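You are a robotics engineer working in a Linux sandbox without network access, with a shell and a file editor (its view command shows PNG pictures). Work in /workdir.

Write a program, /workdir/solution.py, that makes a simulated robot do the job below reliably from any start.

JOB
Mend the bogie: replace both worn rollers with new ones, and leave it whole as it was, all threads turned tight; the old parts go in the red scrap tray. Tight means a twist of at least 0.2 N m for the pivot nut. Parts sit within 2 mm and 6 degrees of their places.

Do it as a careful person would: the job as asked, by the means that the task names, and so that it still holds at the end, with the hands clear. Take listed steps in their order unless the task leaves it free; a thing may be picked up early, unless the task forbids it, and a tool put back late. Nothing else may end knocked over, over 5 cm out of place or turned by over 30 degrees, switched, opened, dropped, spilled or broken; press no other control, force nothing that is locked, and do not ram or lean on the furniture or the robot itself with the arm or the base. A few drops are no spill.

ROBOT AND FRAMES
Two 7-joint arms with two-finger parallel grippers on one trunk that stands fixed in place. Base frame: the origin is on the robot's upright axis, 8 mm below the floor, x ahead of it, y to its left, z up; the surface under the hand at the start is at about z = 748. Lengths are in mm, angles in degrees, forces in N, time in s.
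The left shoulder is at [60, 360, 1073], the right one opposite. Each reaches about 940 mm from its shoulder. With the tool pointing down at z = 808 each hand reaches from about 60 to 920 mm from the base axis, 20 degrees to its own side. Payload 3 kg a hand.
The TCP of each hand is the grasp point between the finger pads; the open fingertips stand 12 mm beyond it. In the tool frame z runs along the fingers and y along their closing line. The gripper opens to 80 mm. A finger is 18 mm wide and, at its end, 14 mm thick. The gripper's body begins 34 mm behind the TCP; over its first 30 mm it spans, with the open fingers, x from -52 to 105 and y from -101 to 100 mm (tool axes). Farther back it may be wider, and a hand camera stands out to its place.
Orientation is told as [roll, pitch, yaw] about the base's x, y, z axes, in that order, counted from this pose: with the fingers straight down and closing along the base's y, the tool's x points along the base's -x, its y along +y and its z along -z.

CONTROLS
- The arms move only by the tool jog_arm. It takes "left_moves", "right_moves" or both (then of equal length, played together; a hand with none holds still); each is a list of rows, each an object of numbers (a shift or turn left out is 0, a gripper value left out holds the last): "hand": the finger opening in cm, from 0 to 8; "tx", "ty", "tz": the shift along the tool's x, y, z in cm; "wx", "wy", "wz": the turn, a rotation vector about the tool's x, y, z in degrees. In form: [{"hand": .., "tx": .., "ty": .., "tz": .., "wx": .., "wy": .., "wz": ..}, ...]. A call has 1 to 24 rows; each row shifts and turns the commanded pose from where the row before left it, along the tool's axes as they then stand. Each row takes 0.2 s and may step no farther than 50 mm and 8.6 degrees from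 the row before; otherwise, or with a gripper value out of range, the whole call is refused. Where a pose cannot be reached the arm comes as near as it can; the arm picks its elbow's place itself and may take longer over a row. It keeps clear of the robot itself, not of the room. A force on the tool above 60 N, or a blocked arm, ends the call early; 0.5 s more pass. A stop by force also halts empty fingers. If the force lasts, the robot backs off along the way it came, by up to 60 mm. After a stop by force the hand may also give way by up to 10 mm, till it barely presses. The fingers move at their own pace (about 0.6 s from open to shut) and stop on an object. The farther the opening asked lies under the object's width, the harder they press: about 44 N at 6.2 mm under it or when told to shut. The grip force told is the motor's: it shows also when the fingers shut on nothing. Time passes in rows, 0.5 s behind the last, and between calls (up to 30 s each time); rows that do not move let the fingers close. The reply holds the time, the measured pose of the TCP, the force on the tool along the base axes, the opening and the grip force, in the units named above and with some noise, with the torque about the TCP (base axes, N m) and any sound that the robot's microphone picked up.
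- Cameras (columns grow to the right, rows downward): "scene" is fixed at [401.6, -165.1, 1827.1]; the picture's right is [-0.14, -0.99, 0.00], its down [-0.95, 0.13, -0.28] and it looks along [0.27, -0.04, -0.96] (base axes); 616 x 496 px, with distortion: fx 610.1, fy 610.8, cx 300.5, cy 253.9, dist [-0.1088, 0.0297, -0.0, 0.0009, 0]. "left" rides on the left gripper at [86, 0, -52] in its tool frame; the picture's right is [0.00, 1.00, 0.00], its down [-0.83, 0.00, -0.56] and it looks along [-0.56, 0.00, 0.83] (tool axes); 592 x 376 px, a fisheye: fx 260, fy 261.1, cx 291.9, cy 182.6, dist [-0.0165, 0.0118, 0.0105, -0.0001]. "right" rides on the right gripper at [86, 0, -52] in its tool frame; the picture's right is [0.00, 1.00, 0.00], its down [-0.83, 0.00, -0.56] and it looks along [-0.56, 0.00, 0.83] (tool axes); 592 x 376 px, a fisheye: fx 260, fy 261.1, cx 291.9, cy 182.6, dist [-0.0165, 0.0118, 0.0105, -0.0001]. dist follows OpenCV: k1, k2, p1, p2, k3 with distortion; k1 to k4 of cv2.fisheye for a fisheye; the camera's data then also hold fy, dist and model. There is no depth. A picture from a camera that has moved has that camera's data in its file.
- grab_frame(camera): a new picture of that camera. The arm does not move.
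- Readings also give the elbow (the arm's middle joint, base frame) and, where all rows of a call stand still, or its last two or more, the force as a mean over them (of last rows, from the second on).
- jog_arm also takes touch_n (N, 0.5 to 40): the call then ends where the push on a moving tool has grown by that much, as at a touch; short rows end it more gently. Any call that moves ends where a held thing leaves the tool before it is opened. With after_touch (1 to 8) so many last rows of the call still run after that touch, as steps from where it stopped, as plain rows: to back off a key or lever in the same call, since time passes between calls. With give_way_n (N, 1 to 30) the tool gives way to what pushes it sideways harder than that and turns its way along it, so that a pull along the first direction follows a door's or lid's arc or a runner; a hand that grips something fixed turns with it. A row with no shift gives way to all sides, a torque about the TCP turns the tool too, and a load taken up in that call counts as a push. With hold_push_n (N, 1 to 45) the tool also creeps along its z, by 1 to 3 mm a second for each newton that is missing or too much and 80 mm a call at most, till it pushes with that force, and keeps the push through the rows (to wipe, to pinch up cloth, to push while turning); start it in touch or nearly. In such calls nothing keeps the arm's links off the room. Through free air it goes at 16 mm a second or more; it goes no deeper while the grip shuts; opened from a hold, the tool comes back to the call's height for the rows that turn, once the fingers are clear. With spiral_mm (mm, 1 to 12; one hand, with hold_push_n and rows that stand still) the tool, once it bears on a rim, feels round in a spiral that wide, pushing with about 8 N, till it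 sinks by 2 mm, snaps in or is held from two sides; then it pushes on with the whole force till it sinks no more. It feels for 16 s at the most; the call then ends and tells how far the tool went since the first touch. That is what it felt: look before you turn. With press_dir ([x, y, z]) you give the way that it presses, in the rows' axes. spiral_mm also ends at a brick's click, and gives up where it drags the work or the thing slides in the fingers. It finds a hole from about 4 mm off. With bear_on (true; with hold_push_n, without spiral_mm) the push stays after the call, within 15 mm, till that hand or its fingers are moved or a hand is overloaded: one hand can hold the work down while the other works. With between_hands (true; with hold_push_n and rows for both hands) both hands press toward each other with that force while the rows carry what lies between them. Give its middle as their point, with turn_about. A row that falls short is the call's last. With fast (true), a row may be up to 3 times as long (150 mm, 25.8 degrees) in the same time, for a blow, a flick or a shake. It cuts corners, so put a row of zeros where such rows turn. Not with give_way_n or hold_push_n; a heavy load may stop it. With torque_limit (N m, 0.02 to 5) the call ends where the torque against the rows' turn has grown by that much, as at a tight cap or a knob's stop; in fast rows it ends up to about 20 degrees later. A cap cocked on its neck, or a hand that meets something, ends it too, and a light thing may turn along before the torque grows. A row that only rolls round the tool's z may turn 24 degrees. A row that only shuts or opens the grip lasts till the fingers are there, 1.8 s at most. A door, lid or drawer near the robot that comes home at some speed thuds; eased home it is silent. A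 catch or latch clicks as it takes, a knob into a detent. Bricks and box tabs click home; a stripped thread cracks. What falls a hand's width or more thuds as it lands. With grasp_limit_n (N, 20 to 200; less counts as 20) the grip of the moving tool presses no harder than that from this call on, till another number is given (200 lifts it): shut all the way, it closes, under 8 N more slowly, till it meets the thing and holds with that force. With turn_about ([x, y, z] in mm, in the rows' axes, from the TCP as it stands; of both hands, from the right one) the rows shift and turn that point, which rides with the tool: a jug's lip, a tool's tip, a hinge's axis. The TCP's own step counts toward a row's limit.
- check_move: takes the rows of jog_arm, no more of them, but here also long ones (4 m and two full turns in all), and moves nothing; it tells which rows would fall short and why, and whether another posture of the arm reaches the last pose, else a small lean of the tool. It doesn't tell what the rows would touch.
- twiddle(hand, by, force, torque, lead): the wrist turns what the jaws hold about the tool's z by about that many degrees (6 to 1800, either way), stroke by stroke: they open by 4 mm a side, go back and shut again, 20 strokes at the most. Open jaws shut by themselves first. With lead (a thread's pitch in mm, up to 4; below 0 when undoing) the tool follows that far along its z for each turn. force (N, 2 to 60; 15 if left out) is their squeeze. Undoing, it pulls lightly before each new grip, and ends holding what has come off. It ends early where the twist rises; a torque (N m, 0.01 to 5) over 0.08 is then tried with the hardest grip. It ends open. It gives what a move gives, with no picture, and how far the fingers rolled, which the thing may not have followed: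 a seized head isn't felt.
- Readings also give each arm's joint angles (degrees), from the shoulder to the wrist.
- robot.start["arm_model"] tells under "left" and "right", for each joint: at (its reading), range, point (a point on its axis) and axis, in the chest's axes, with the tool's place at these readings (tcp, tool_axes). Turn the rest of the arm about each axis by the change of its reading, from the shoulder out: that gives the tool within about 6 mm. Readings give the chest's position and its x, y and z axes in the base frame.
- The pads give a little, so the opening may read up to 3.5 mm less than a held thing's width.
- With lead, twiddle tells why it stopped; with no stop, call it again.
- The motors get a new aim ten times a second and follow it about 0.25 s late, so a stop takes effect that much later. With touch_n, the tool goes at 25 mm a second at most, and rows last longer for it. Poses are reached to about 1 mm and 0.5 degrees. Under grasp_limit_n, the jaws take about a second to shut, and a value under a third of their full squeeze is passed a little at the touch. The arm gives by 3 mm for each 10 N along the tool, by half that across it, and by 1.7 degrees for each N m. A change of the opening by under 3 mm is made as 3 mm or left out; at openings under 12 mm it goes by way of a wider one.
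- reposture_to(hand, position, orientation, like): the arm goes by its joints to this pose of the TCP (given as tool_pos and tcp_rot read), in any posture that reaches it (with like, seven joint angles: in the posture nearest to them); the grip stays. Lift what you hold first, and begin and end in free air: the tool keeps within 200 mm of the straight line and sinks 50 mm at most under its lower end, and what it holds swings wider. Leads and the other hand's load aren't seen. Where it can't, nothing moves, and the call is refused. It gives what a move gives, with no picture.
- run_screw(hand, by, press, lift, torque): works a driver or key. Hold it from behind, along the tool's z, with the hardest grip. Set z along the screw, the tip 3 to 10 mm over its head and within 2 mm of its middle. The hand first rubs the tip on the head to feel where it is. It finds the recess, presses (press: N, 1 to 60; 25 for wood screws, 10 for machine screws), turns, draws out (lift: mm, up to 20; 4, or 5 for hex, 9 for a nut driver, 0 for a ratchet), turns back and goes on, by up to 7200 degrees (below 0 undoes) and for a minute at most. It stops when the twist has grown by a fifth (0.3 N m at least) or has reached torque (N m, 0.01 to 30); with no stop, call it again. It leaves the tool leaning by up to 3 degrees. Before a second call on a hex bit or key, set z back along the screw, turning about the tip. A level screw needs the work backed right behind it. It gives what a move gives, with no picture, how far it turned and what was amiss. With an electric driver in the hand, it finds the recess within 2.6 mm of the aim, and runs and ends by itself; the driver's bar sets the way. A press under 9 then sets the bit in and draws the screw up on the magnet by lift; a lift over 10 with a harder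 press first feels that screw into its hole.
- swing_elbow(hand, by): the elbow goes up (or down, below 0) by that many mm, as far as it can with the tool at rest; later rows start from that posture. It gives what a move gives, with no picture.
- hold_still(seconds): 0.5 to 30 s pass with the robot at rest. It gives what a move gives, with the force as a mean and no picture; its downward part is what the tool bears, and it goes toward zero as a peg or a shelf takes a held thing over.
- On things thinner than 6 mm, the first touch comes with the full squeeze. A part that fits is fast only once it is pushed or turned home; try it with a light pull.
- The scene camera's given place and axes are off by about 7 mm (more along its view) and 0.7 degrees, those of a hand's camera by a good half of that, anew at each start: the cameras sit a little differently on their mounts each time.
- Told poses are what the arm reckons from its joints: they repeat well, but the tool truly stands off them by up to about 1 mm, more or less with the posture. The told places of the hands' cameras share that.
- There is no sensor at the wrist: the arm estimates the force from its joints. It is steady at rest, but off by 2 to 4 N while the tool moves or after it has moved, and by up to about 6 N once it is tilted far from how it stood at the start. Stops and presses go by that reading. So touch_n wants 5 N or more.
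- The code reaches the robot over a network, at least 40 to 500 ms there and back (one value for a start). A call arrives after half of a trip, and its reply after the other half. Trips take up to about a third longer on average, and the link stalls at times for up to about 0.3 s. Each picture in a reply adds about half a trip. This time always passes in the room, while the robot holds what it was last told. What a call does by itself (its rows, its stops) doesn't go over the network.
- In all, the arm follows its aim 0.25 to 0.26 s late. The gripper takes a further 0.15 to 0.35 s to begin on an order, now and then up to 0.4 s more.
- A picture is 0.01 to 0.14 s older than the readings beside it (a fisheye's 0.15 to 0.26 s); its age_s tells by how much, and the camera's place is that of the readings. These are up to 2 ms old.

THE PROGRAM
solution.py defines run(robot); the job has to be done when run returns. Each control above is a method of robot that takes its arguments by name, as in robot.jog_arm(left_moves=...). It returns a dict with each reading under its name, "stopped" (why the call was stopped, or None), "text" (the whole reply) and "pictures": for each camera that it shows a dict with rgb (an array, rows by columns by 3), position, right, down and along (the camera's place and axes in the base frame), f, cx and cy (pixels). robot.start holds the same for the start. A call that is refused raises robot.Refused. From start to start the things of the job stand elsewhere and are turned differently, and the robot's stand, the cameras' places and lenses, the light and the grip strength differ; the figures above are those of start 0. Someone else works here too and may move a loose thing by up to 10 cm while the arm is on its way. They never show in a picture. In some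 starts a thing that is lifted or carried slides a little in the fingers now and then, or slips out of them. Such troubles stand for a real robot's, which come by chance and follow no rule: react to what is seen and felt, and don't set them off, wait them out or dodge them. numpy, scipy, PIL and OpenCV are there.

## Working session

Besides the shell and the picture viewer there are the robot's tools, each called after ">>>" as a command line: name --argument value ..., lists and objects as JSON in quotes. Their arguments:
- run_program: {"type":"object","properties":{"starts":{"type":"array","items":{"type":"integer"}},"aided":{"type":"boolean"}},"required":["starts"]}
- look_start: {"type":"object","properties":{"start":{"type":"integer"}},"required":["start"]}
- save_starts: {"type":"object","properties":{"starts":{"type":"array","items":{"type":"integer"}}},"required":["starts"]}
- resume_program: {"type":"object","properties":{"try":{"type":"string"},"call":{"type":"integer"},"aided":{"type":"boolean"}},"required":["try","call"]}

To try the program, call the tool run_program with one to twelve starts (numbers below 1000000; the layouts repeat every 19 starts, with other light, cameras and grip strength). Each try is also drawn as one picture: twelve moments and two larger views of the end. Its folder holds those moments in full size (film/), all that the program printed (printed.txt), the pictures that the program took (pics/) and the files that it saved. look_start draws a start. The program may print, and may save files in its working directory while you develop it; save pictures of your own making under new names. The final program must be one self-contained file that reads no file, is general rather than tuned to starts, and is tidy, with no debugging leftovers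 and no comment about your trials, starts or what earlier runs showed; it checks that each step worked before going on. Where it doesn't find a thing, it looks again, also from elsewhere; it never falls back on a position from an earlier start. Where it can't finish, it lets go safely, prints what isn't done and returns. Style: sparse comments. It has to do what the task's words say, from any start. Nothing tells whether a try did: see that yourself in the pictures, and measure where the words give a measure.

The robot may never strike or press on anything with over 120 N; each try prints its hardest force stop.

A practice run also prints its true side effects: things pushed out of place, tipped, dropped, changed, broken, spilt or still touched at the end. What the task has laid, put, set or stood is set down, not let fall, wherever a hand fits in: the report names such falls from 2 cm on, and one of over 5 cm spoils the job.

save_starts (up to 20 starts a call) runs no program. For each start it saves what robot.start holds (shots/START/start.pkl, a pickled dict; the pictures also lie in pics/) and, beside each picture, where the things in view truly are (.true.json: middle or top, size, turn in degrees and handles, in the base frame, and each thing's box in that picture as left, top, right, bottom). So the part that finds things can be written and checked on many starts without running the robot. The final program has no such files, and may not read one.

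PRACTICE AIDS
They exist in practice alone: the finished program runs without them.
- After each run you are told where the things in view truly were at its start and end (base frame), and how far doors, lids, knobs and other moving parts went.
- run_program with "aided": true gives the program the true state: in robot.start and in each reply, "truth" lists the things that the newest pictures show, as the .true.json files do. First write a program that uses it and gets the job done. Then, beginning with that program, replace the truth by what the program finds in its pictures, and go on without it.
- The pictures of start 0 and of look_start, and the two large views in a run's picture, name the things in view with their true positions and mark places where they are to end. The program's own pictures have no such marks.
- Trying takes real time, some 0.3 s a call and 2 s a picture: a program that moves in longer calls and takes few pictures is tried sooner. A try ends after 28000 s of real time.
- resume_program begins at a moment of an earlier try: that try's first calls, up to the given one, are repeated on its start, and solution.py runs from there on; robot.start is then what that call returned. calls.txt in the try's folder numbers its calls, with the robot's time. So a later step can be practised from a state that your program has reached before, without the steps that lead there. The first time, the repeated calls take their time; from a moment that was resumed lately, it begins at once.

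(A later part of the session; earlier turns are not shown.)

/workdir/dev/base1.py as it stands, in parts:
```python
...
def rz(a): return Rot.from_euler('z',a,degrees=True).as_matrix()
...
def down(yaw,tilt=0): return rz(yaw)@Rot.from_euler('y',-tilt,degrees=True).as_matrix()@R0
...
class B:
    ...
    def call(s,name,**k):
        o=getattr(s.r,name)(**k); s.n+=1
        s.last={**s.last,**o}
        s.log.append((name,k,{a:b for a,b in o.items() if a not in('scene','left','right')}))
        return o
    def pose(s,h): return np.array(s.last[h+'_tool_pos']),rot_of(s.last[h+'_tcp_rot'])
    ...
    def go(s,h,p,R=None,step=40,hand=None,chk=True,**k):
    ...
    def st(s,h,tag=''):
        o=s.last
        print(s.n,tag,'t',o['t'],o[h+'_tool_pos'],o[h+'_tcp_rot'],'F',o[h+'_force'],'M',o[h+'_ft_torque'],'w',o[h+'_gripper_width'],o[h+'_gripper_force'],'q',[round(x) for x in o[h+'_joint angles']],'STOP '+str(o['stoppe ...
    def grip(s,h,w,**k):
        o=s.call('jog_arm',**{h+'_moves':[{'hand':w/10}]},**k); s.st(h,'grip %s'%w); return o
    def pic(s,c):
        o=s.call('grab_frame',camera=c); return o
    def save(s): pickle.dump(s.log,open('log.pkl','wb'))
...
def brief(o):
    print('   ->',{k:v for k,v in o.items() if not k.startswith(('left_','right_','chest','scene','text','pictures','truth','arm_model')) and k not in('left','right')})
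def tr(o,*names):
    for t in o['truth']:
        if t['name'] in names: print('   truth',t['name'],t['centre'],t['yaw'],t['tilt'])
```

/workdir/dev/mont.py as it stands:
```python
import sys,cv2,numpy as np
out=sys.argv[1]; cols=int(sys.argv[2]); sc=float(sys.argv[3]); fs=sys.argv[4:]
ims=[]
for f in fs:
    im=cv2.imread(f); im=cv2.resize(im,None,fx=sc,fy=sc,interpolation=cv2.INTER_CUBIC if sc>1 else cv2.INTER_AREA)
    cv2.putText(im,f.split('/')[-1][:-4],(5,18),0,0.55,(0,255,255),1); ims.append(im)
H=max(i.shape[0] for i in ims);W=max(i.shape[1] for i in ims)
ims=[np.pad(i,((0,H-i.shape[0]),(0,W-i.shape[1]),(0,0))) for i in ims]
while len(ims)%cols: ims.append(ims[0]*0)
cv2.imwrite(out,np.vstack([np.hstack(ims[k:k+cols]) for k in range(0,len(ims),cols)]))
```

```bash
cd /workdir; R=$(ls -d runs/* | tail -1); cat $R/printed.txt | cut -c1-250 | head -40;  ls $R/pics/*_right.png
```

```text
3 go [ 740. -228.  930.] t 205.5 [739.8, -227.9, 929.6] [0.1, 0.0, 0.2] F [0.5, -1.1, -0.2] M [0.13, 0.03, -0.09] w 24.7 27.5 q [9, 34, 2, 92, -1, 55, 12] 
   truth pivot nut [740.0, -228.0, 920.0] 60.0 0
5 go [ 570. -200.  930.] t 207.6 [569.8, -199.4, 930.0] [0.2, 0.0, -0.3] F [0.8, 0.6, 2.4] M [-0.06, 0.09, -0.03] w 24.7 27.1 q [13, 9, 4, 130, -1, 41, 18] 
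6 go [ 570. -200.  780.] t 209.0 [569.7, -200.4, 780.4] [0.0, -0.1, -0.2] F [-0.2, -0.3, 1.3] M [-0.05, -0.08, 0.11] w 24.7 26.9 q [14, 29, 3, 129, -4, 22, 20] 
7 go [ 570. -200.  750.] t 211.1 [570.2, -200.8, 765.0] [-0.1, -0.1, -0.2] F [0.2, -0.6, 3.3] M [-0.03, -0.06, 0.26] w 24.7 27.3 q [14, 31, 3, 128, -4, 21, 20] STOP stopped in row 7 (right hand): the force on the tool changed by as much as was asked;
   -> {'stopped': "stopped in row 7 (right hand): the force on the tool changed by as much as was asked; the commanded pose now lies on the row's line, as far along as the tool got", 't': 211.1, "right joints allow a turn about the tool's z of": [130
8 grip 50 t 212.3 [570.2, -200.8, 765.0] [-0.1, -0.1, 0.3] F [0.4, -0.2, 3.1] M [-0.07, -0.04, 0.25] w 49.8 0.1 q [14, 31, 3, 128, -4, 21, 20] 
   truth pivot nut [570.0, -201.0, 756.0] 60.0 0
10 go [ 570. -200.  830.] t 213.6 [570.2, -199.2, 829.6] [-0.1, 0.0, -0.3] F [0.8, 0.9, -1.0] M [-0.14, 0.13, -0.04] w 49.8 0.1 q [14, 22, 4, 130, -3, 28, 20] 
12 go [ 650. -200.  830.] t 214.9 [649.9, -200.4, 831.0] [-0.1, 0.4, -0.1] F [-0.1, 1.1, -0.1] M [-0.24, 0.0, -0.09] w 49.8 0.2 q [12, 31, 3, 113, -3, 36, 17] 
14 go [ 650. -200.  930.] t 216.4 [649.6, -200.0, 928.8] [-0.1, -0.1, 0.2] F [1.3, 0.4, -1.0] M [-0.02, 0.11, 0.01] w 49.8 0.0 q [12, 20, 4, 113, -2, 46, 16] 
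15 go [ 820. -228.  900.] t 218.0 [820.6, -227.8, 900.9] [0.1, 0.0, -6.9] F [1.2, 0.4, 1.9] M [-0.08, 0.06, -0.06] w 79.4 0.1 q [9, 53, 1, 62, -1, 65, 17] 
17 zero t 219.1 [820.5, -228.0, 900.1] [0.0, -0.1, -6.9] F [1.5, 0.0, 1.1] M [-0.01, 0.14, -0.03] w 79.4 0.1 q [9, 53, 1, 63, -1, 64, 17] 
18 zero t 220.0 [820.5, -228.0, 900.1] [0.0, -0.1, -6.9] F [1.5, -0.1, 1.2] M [-0.02, 0.14, -0.04] w 79.4 0.2 q [9, 53, 1, 63, -1, 64, 17] 
19 zero t 220.9 [820.5, -228.0, 900.1] [0.0, -0.1, -6.9] F [1.4, -0.1, 1.2] M [-0.01, 0.13, -0.03] w 79.4 0.1 q [9, 53, 1, 63, -1, 64, 17] 
20 tx .5 t 221.7 [820.5, -228.0, 900.1] [0.0, -0.1, -6.9] F [1.3, -0.3, 1.2] M [0.01, 0.11, -0.04] w 79.4 0.1 q [9, 53, 1, 63, -1, 64, 17] 
21 tx .5 t 222.6 [819.5, -227.8, 900.2] [0.0, -0.1, -6.9] F [1.6, 0.3, 1.6] M [0.02, 0.14, -0.02] w 79.4 0.0 q [9, 52, 1, 63, -1, 64, 17] 
22 tx .5 t 223.4 [819.5, -227.8, 900.2] [0.0, -0.1, -6.9] F [1.5, 0.1, 1.5] M [0.02, 0.13, -0.03] w 79.4 0.0 q [9, 52, 1, 63, -1, 64, 17] 
23 tx .5 t 224.3 [818.4, -227.7, 900.3] [0.0, -0.1, -6.9] F [1.8, 0.1, 1.7] M [0.06, 0.14, 0.0] w 79.4 0.1 q [9, 52, 1, 64, -1, 64, 17] 
24 tx -.5 t 225.2 [818.5, -227.8, 900.3] [0.0, -0.1, -6.9] F [2.1, 0.1, 1.7] M [0.06, 0.17, 0.0] w 79.4 0.0 q [9, 52, 1, 64, -1, 64, 17] 
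25 tx -.5 t 226.0 [819.7, -228.0, 900.2] [0.0, -0.1, -6.9] F [1.4, 0.2, 1.6] M [-0.03, 0.09, -0.03] w 79.4 0.0 q [9, 52, 1, 63, -1, 64, 17] 
26 tx -.5 t 226.9 [819.6, -228.0, 900.1] [0.0, -0.1, -6.9] F [1.5, 0.6, 1.5] M [-0.07, 0.1, -0.04] w 79.4 0.0 q [9, 52, 1, 63, -1, 64, 17] 
27 tx -.5 t 227.8 [820.6, -228.2, 900.3] [0.0, -0.1, -6.9] F [1.3, -0.2, 1.0] M [-0.06, 0.12, 0.0] w 79.4 0.0 q [9, 53, 1, 63, -1, 64, 17] 
28 go [ 740. -228.  910.] t 230.9 [740.1, -228.0, 910.8] [0.2, -0.2, 83.2] F [0.6, 0.2, 0.1] M [-0.06, 0.09, 0.05] w 79.4 0.1 q [-4, 36, 18, 92, -13, 54, -65] 
30 go [ 740. -228.  857.] t 232.4 [739.7, -227.7, 857.0] [-0.2, -0.2, 82.5] F [0.2, -1.0, 1.9] M [0.1, 0.0, 0.18] w 79.4 0.1 q [-3, 41, 16, 93, -14, 48, -63] 
32 grip 0 t 234.6 [739.6, -227.5, 856.1] [-0.1, 0.2, 82.5] F [-0.1, -1.9, 1.9] M [0.19, 0.02, 0.14] w 45.6 44.2 q [-2, 41, 16, 92, -14, 48, -63] 
34 go [ 740. -228.  900.] t 236.7 [740.1, -228.1, 899.5] [0.0, 0.2, 83.0] F [0.3, 0.8, -1.6] M [-0.07, -0.01, 0.04] w 45.6 44.0 q [-3, 37, 17, 92, -13, 53, -64] 
   truth side plate [740.0, -229.0, 896.0] -96.0 0
36 go [ 740. -228.  930.] t 238.6 [739.9, -228.0, 930.3] [-0.1, -0.3, 83.0] F [0.0, 0.8, -2.9] M [-0.07, -0.02, -0.03] w 45.6 43.8 q [-4, 35, 18, 92, -12, 55, -65] 
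37 go [ 570. -330.  930.] t 240.4 [570.5, -330.9, 930.2] [0.0, 0.0, 83.0] F [1.1, 0.5, -2.3] M [-0.01, 0.17, 0.06] w 45.6 44.3 q [-16, 6, 19, 134, -3, 40, -77] 
38 go [ 570. -330.  780.] t 242.6 [569.8, -330.3, 780.6] [0.0, 0.0, 83.0] F [0.5, 0.4, -3.9] M [-0.05, 0.06, 0.08] w 45.6 43.5 q [-11, 27, 12, 133, -16, 21, -68] 
39 go [ 570. -330.  745.] t 245.1 [569.7, -330.3, 760.3] [0.0, 0.0, 83.0] F [1.8, -0.3, -1.3] M [-0.03, 0.18, 0.18] w 45.6 43.6 q [-10, 30, 11, 132, -17, 19, -67] STOP stopped in row 9 (right hand): the force on the tool changed by as much as was ask
   -> {'stopped': "stopped in row 9 (right hand): the force on the tool changed by as much as was asked; the commanded pose now lies on the row's line, as far along as the tool got", 't': 245.1, "right joints allow a turn about the tool's z of": [240
   truth side plate [570.0, -331.0, 757.0] -96.0 0
41 grip 80 t 246.5 [569.9, -330.3, 760.4] [0.0, 0.0, 83.0] F [1.6, -0.2, 1.6] M [-0.04, 0.16, 0.14] w 79.4 0.1 q [-10, 30, 11, 132, -17, 19, -67] 
   truth side plate [570.0, -331.0, 753.0] -97.0 0
43 go [ 570. -330.  830.] t 247.8 [569.6, -329.4, 830.3] [0.0, 0.0, 83.0] F [0.8, 0.1, 1.2] M [-0.05, 0.08, -0.06] w 79.4 0.0 q [-14, 20, 16, 135, -12, 27, -71] 
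45 go [ 570. -330.  930.] t 249.3 [569.3, -330.9, 929.9] [0.0, 0.0, 83.0] F [-0.4, 0.3, 1.4] M [0.01, 0.06, -0.09] w 79.4 0.0 q [-16, 6, 20, 135, -3, 40, -77] 
46 go [ 820. -228.  920.] t 252.4 [821.0, -226.8, 919.3] [-0.1, 0.2, -7.0] F [-0.9, -0.6, 1.3] M [-0.04, -0.13, 0.04] w 79.4 0.1 q [7, 52, 5, 61, -4, 67, 19] 
48 go [ 734.2 -275.6  920. ] t 255.2 [734.0, -275.9, 920.4] [0.0, -15.1, 45.1] F [1.3, 0.5, 1.6] M [0.04, 0.18, 0.07] w 79.4 0.0 q [-14, 30, 21, 107, -1, 34, -41] 
runs/005_start0/pics/037_right.png
runs/005_start0/pics/043_right.png
runs/005_start0/pics/045_right.png
runs/005_start0/pics/047_right.png
runs/005_start0/pics/050_right.png
runs/005_start0/pics/065_right.png
runs/005_start0/pics/067_right.png
runs/005_start0/pics/069_right.png
runs/005_start0/pics/071_right.png
runs/005_start0/pics/077_right.png
runs/005_start0/pics/079_right.png
runs/005_start0/pics/081_right.png
runs/005_start0/pics/084_right.png
runs/005_start0/pics/086_right.png
runs/005_start0/pics/088_right.png
runs/005_start0/pics/091_right.png
runs/005_start0/pics/093_right.png
runs/005_start0/pics/098_right.png
runs/005_start0/pics/102_right.png
runs/005_start0/pics/104_right.png
runs/005_start0/pics/106_right.png
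runs/005_start0/pics/108_right.png
runs/005_start0/pics/113_right.png
runs/005_start0/pics/117_right.png
runs/005_start0/pics/119_right.png
runs/005_start0/pics/121_right.png
```

```bash
cd /workdir; R=runs/005_start0/pics; sed -n 41,62p runs/005_start0/printed.txt | cut -c1-200; python3 dev/mont.py v/a.png 3 1 $R/{037,043,045,047,050,067,069,071,077,079,081,086,091,117,121}_right.png
```

```text
50 go [ 734.2 -275.6  830. ] t 257.1 [734.4, -275.6, 829.5] [0.0, -15.0, 45.0] F [0.9, -0.4, 1.5] M [-0.01, 0.06, 0.07] w 79.4 0.0 q [-12, 39, 19, 106, -3, 25, -40] 
52 grip 0 t 259.5 [734.2, -275.4, 829.7] [0.0, -15.0, 45.0] F [1.0, -0.4, 1.3] M [-0.01, 0.06, 0.07] w 57.8 43.7 q [-12, 39, 19, 106, -3, 25, -40] 
54 go [ 734.2 -275.6  930. ] t 262.6 [734.2, -276.0, 930.0] [0.0, -15.0, 45.0] F [1.2, -0.2, -4.5] M [0.04, 0.02, -0.09] w 57.8 44.1 q [-14, 28, 21, 107, 0, 35, -41] 
   truth worn roller [745.0, -181.0, 816.0] -97.0 0
   truth worn roller [734.0, -277.0, 916.0] -97.0 0
56 go [ 725. -490.  930.] t 264.8 [725.2, -489.8, 929.8] [-0.2, -14.9, 0.3] F [0.2, 1.0, -2.3] M [-0.03, 0.03, 0.04] w 57.8 43.8 q [-16, 26, 5, 110, 1, 30, -13] 
57 go [ 725. -490.  815.] t 266.2 [725.5, -490.0, 815.1] [0.0, -15.1, -0.3] F [0.8, 1.2, -3.0] M [-0.08, 0.05, -0.04] w 57.8 44.4 q [-16, 38, 4, 108, 1, 18, -13] 
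58 go [ 725. -490.  780.] t 268.7 [725.3, -490.0, 795.7] [0.0, -15.1, -0.3] F [-0.3, 0.9, -1.9] M [-0.1, 0.05, 0.15] w 57.8 43.8 q [-16, 41, 4, 108, 1, 17, -13] STOP stopped in row 9 (right hand): the
   -> {'stopped': "stopped in row 9 (right hand): the force on the tool changed by as much as was asked; the commanded pose now lies on the row's line, as far along as the tool got", 't': 268.7, "righ
59 grip 80 t 269.9 [725.4, -490.0, 795.8] [0.0, -15.1, -0.3] F [0.0, 1.3, 0.8] M [-0.13, 0.08, 0.14] w 79.4 0.0 q [-16, 41, 4, 108, 1, 17, -13] 
   truth worn roller [745.0, -181.0, 816.0] -97.0 0
   truth worn roller [725.0, -490.0, 782.0] -142.0 0
61 go [ 725. -490.  930.] t 271.6 [723.9, -490.4, 929.2] [0.0, -15.0, -0.3] F [0.4, -0.6, -1.1] M [0.07, 0.0, 0.08] w 79.4 0.0 q [-16, 26, 5, 110, 2, 30, -13] 
62 go [ 745.8 -180.4  920. ] t 273.9 [746.3, -180.2, 921.6] [0.0, -14.9, 45.2] F [-0.6, -0.5, 0.4] M [0.04, -0.14, 0.0] w 79.4 0.1 q [-4, 34, 19, 100, -4, 36, -31] 
64 go [ 745.8 -180.4  830. ] t 275.8 [746.2, -179.5, 830.3] [0.1, -15.0, 45.1] F [-0.5, 0.3, 3.0] M [-0.01, 0.01, 0.15] w 79.4 0.1 q [-2, 43, 17, 99, -6, 27, -30] 
66 grip 0 t 277.8 [746.5, -179.4, 830.6] [-0.1, -15.1, 44.7] F [0.2, 1.1, 4.7] M [-0.04, -0.1, 0.08] w 57.8 44.0 q [-2, 43, 17, 99, -6, 27, -30] 
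68 go [ 745.8 -180.4  930. ] t 280.7 [744.9, -181.3, 928.6] [0.0, -15.2, 44.6] F [1.1, 0.4, -3.4] M [0.03, 0.05, -0.05] w 57.4 43.9 q [-4, 32, 19, 100, -4, 36, -30] 
   truth worn roller [744.0, -182.0, 914.0] -98.0 0
   truth worn roller [725.0, -490.0, 782.0] -142.0 0
70 go [ 732. -410.  930.] t 283.0 [733.3, -409.8, 929.6] [0.0, -15.0, -0.1] F [1.2, 0.8, -2.7] M [-0.11, 0.21, 0.01] w 57.4 43.8 q [-8, 25, 4, 110, -1, 29, -4] 
71 go [ 732. -410.  815.] t 284.2 [732.3, -409.3, 816.0] [0.1, -15.2, 0.1] F [0.3, 0.9, -2.4] M [-0.11, 0.08, 0.01] w 57.4 44.2 q [-7, 38, 3, 110, -1, 18, -4] 
72 go [ 732. -410.  780.] t 286.8 [733.4, -410.3, 796.7] [0.1, -15.1, 0.1] F [-0.4, 1.3, -2.2] M [-0.16, 0.01, 0.18] w 57.4 43.9 q [-7, 40, 3, 108, -2, 16, -4] STOP stopped in row 9 (right hand): the 
```

View /workdir/v/a.png

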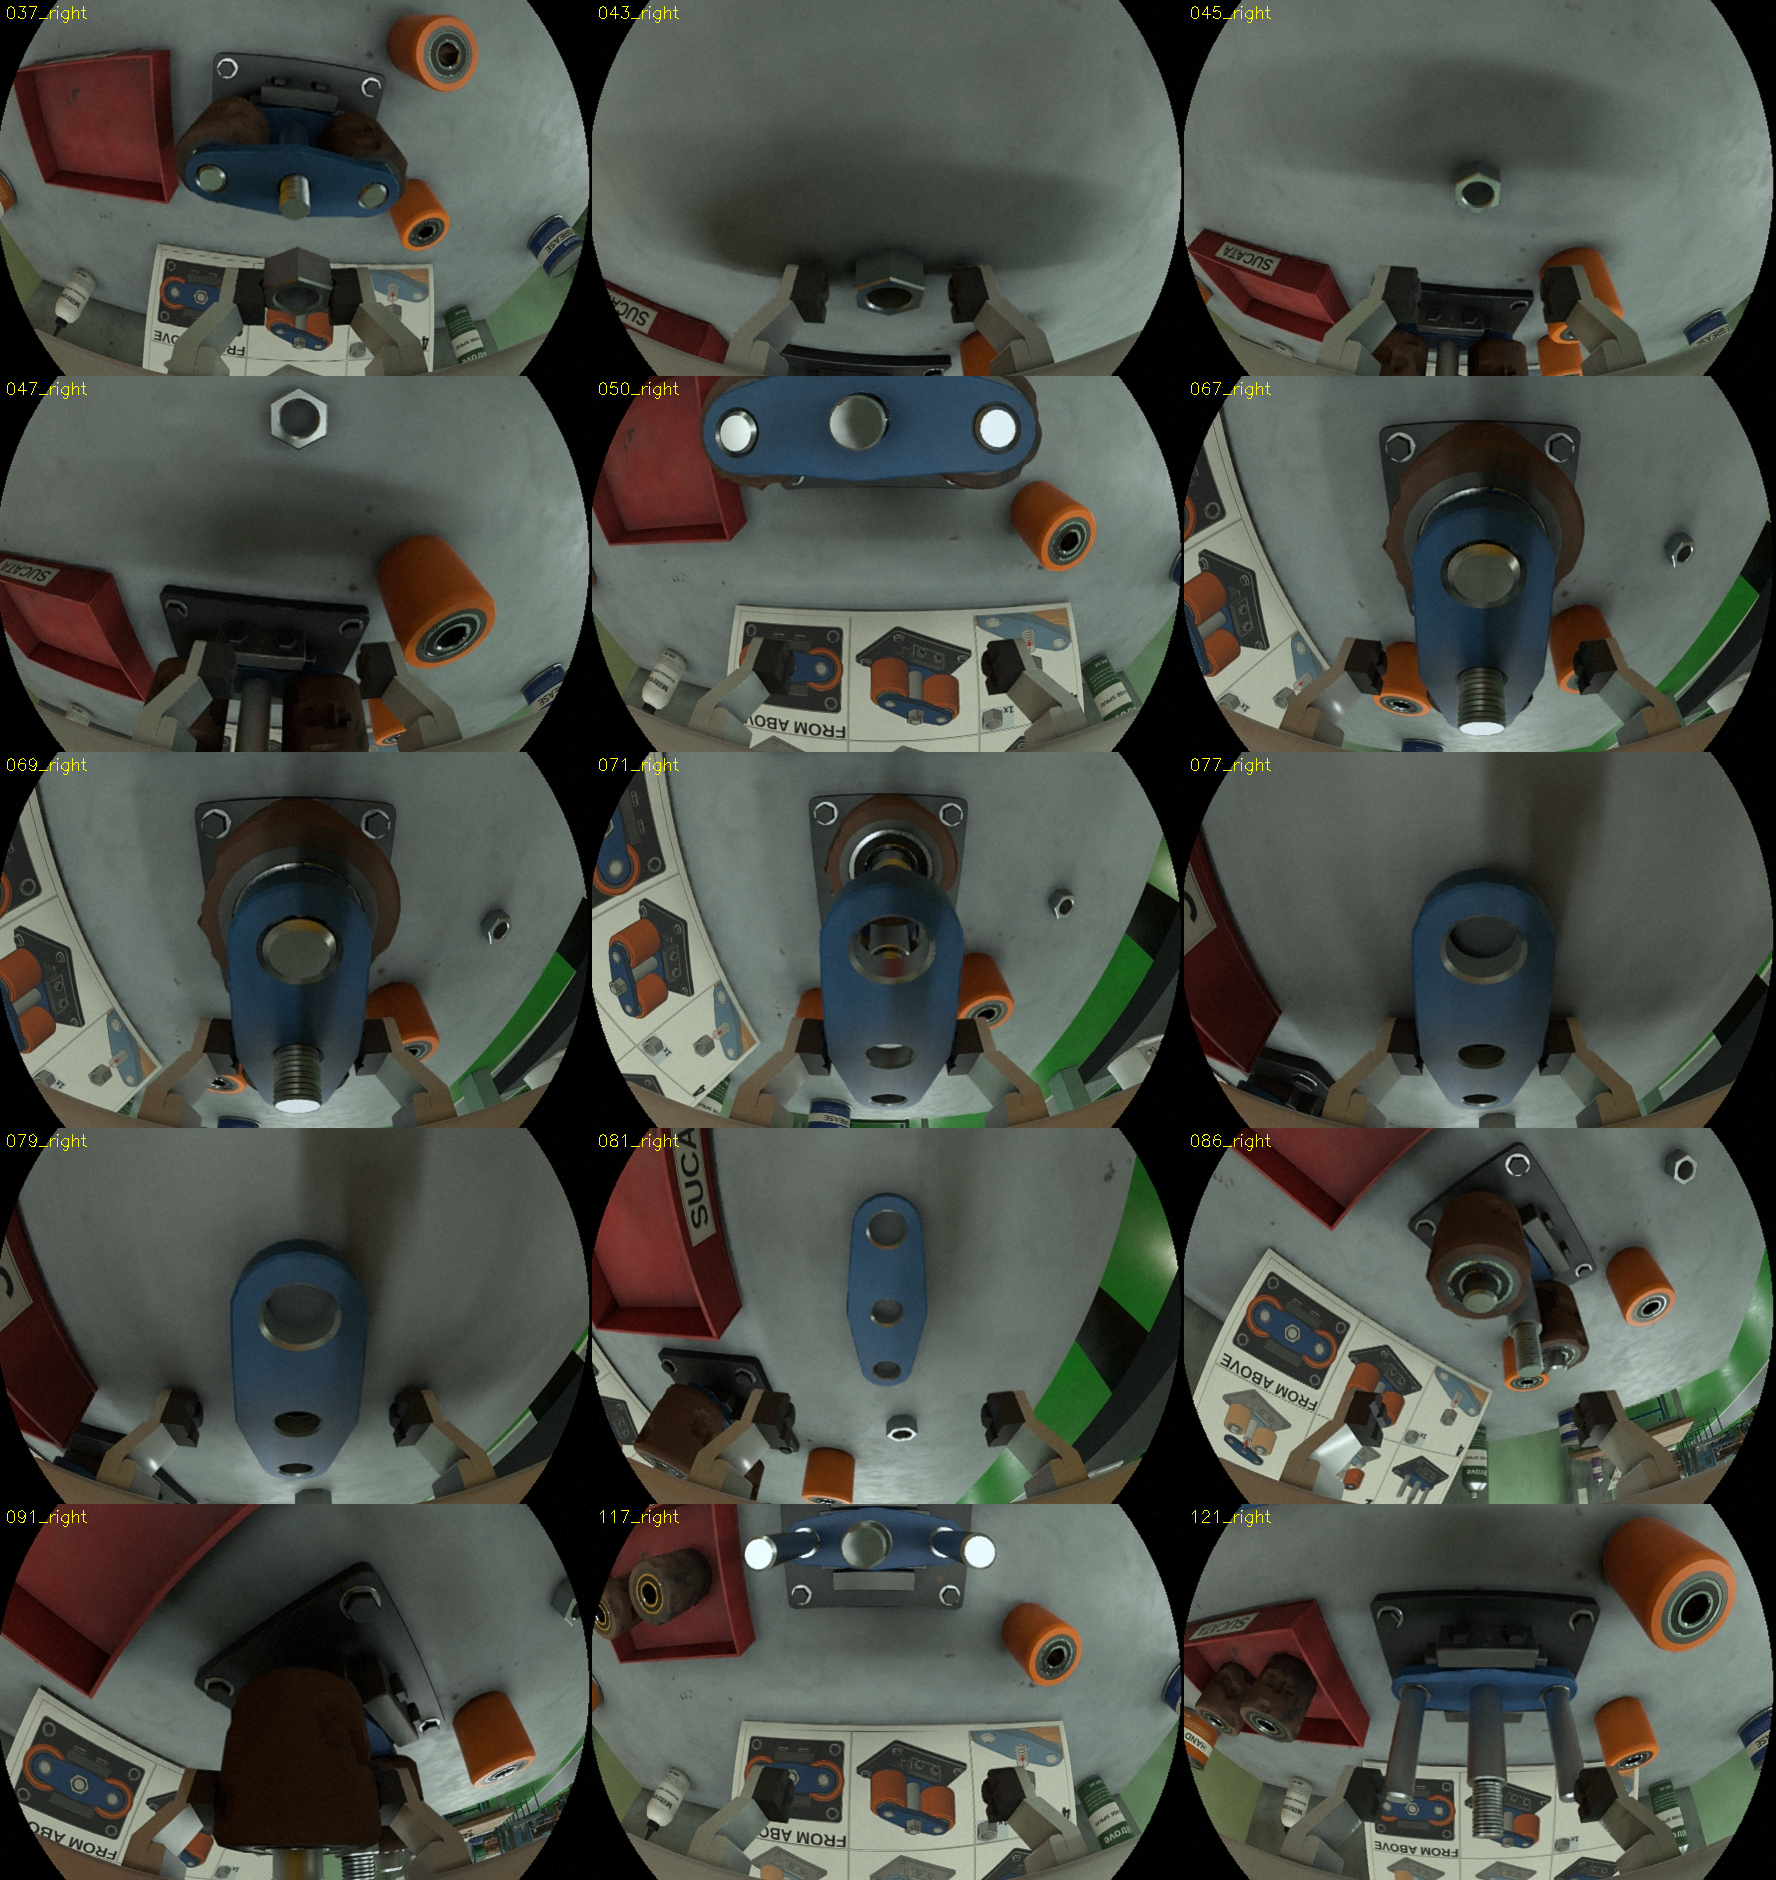

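```bash
cd /workdir; cat > dev/vis0.py <<'EOF'
import numpy as np, cv2, json, pickle
from scipy.spatial.transform import Rotation as Rot
def load(path):
    d=json.load(open(path[:-4]+'.json')); d['rgb']=cv2.imread(path)[:,:,::-1].copy(); return d
def proj(d,P):
    A=np.array([d['right'],d['down'],d['along']]); c=(P-np.array(d['position']))@A.T
    r=np.hypot(c[...,0],c[...,1])+1e-9; th=np.arctan2(r,c[...,2]); k=d['dist']; t2=th*th
    td=th*(1+t2*(k[0]+t2*(k[1]+t2*(k[2]+t2*k[3]))))
    return np.stack([d['cx']+d['f']*td*c[...,0]/r,d['cy']+d['fy']*td*c[...,1]/r],-1)
def ortho(d,c,yaw,w,h,s,e1=None,e2=None):
    a=np.radians(yaw)
    if e1 is None: e1=np.array([np.cos(a),np.sin(a),0]); e2=np.array([np.sin(a),-np.cos(a),0])
    x,y=np.meshgrid(np.arange(-w*s,w*s)/s,np.arange(-h*s,h*s)/s)
    uv=proj(d,np.array(c)+x[...,None]*e1+y[...,None]*e2).astype(np.float32)
    return cv2.remap(d['rgb'],uv[...,0],uv[...,1],cv2.INTER_CUBIC)
def grid(im,s,st=10):
    im=im.copy(); H,W=im.shape[:2]
    for x in range(-200,200,st):
        for y in range(-200,200,st): cv2.circle(im,(W//2+x*s,H//2+y*s),1,(255,255,0),-1)
    return im
EOF
cat > dev/t.py <<'EOF'
from vis0 import *
a=ortho(load('runs/003_start0/pics/005_right.png'),[740,-228,857],-97,80,35,8)
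b=ortho(load('runs/005_start0/pics/081_right.png'),[570,-331,758],-97,80,35,8)
c=ortho(load('runs/005_start0/pics/050_right.png'),[740,-228,857],-97,80,35,8)
cv2.imwrite('v/a.png',np.vstack([grid(x,8) for x in (a,b,c)])[:,:,::-1])
EOF
PYTHONPATH=dev python3 dev/t.py
```

```text
Traceback (most recent call last):
  File "/workdir/dev/t.py", line 1, in <module>
    from vis0 import *
  File "/workdir/dev/vis0.py", line 1, in <module>
    import numpy as np, cv2, json, pickle
ModuleNotFoundError: No module named 'cv2'
```

View /workdir/v/a.png

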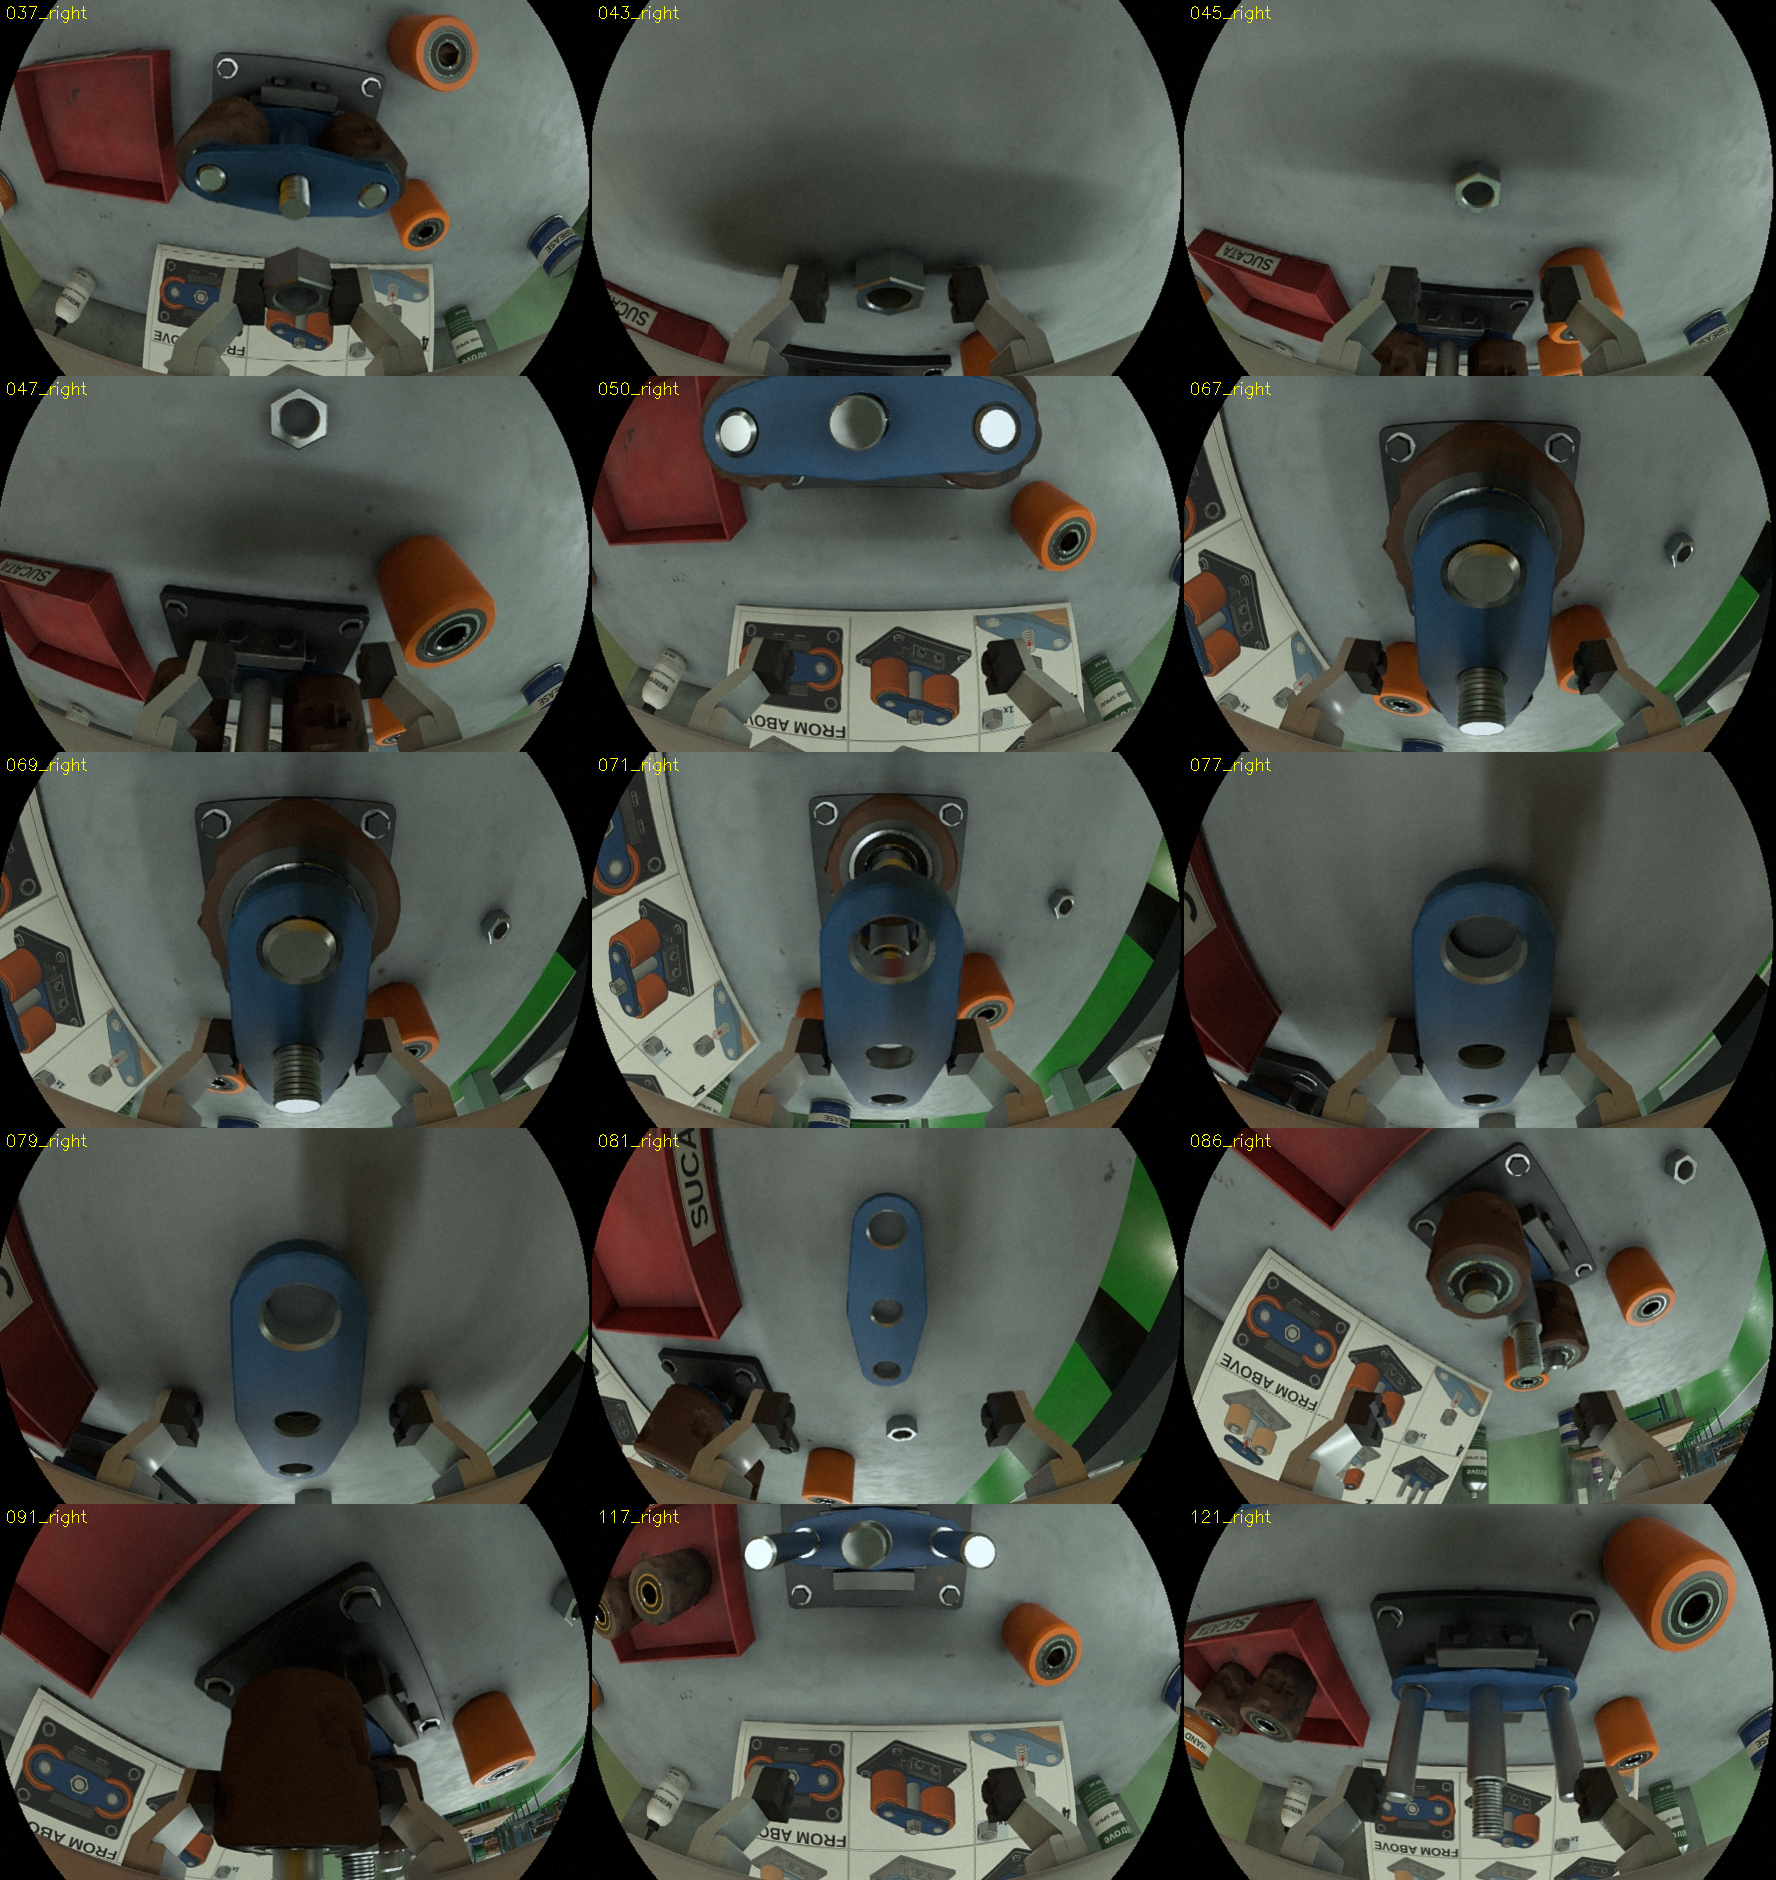

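```bash
cd /workdir; rm v/a.png; python3 dev/t.py
```

```text
(no output)
```

View /workdir/v/a.png

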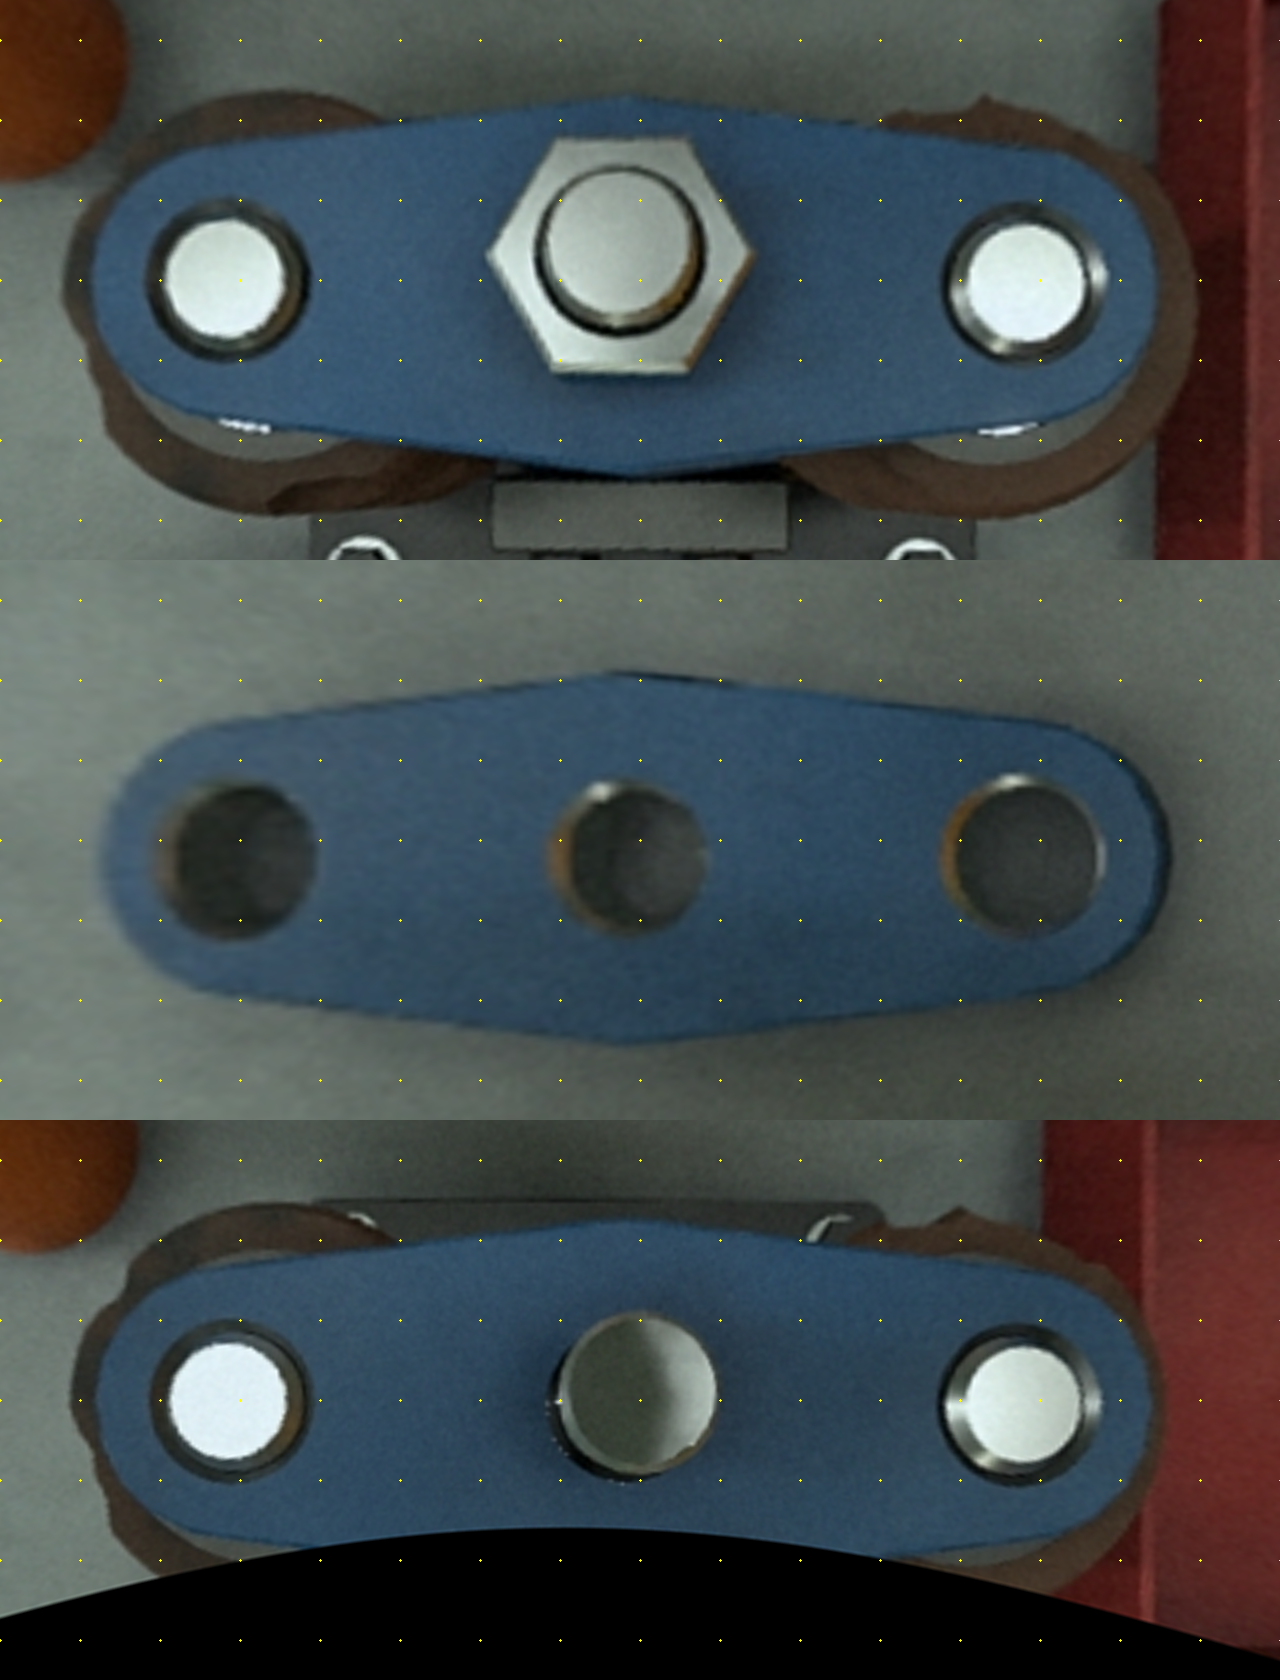

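```bash
cd /workdir; tail -1 runs/005_start0/calls.txt; cat > dev/e4.py <<'EOF'
def run(robot):
    b=B(robot); h='right'; T=748
    b.call('hold_still',seconds=0.5)
    C=np.array([740,-228,0.]); u=rz(-7)@[0,1,0]
    b.go(h,[700,-228,940],down(0))
    for s,src,off in ((-1,[660,-120],[0,0,0]),(1,[831,-90],[3,0,0])):
        P=C+s*48*u+off
        R=down(0,15)
        b.go(h,src+[940],R); b.go(h,src+[850],R); b.pic(h)
        b.go(h,src+[794],R,step=20); b.pic(h)
        b.grip(h,0); b.pic(h)
        b.go(h,src+[940],R,step=30); tr(b.pic(h),'new roller')
        R=down(45,15)
        b.go(h,P+[0,0,940],R); b.go(h,P+[0,0,910],R,step=15); tr(b.pic(h),'new roller')
        o=b.go(h,P+[0,0,890],R,step=3,touch_n=6); tr(b.pic(h),'new roller')
        if o['stopped']:
            d=b.pose(h)[1].T@[0,0,-1]
            o=b.call('jog_arm',right_moves=[{'tz':0}]*4,hold_push_n=12,spiral_mm=5,press_dir=[float(x) for x in d]); brief(o); b.st(h); tr(b.pic(h),'new roller')
        p=b.pose(h)[0]
        if p[2]>835:
            o=b.go(h,[p[0],p[1],825],step=5,touch_n=10,give_way_n=3); brief(o); tr(b.pic(h),'new roller')
        b.grip(h,80); tr(b.pic(h),'new roller')
        b.go(h,P+[0,0,940],R,step=30)
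    R=down(83)
    b.go(h,[570,-331,940],R); b.go(h,[570,-331,790],R); b.go(h,[570,-331,762],R,step=10)
    b.grip(h,0); b.pic(h)
    b.go(h,[570,-331,930],R,step=30); b.go(h,[741.5,-227,930],R); b.go(h,[741.5,-227,897],down(84.5),step=15); tr(b.pic(h),'side plate')
    o=b.go(h,[741.5,-227,855],step=3,touch_n=6); tr(b.pic(h),'side plate')
    if b.pose(h)[0][2]>862:
        o=b.call('jog_arm',right_moves=[{'tz':0}]*4,hold_push_n=12,spiral_mm=5); brief(o); b.st(h); tr(b.pic(h),'side plate')
    b.grip(h,70); tr(b.pic(h),'side plate')
    b.go(h,[740,-228,930],R,step=30)
    R=down(0)
    b.go(h,[570,-201,930],R,hand=50); b.go(h,[570,-201,790],R); b.go(h,[570,-201,762],R,step=10)
    b.grip(h,0); b.pic(h)
    b.go(h,[570,-201,930],R,step=30); R=down(90); b.go(h,[740,-228,930],R); b.go(h,[741,-226.5,897],R,step=15); tr(b.pic(h),'pivot nut')
    o=b.go(h,[741,-226.5,875],step=3,touch_n=6); tr(b.pic(h),'pivot nut')
    o=b.call('jog_arm',right_moves=[{'tz':0}]*4,hold_push_n=10,spiral_mm=4); brief(o); b.st(h); tr(b.pic(h),'pivot nut')
    b.save()
EOF
cat dev/base1.py dev/e4.py > solution.py
```

```text
105 294.7 s grab_frame
```

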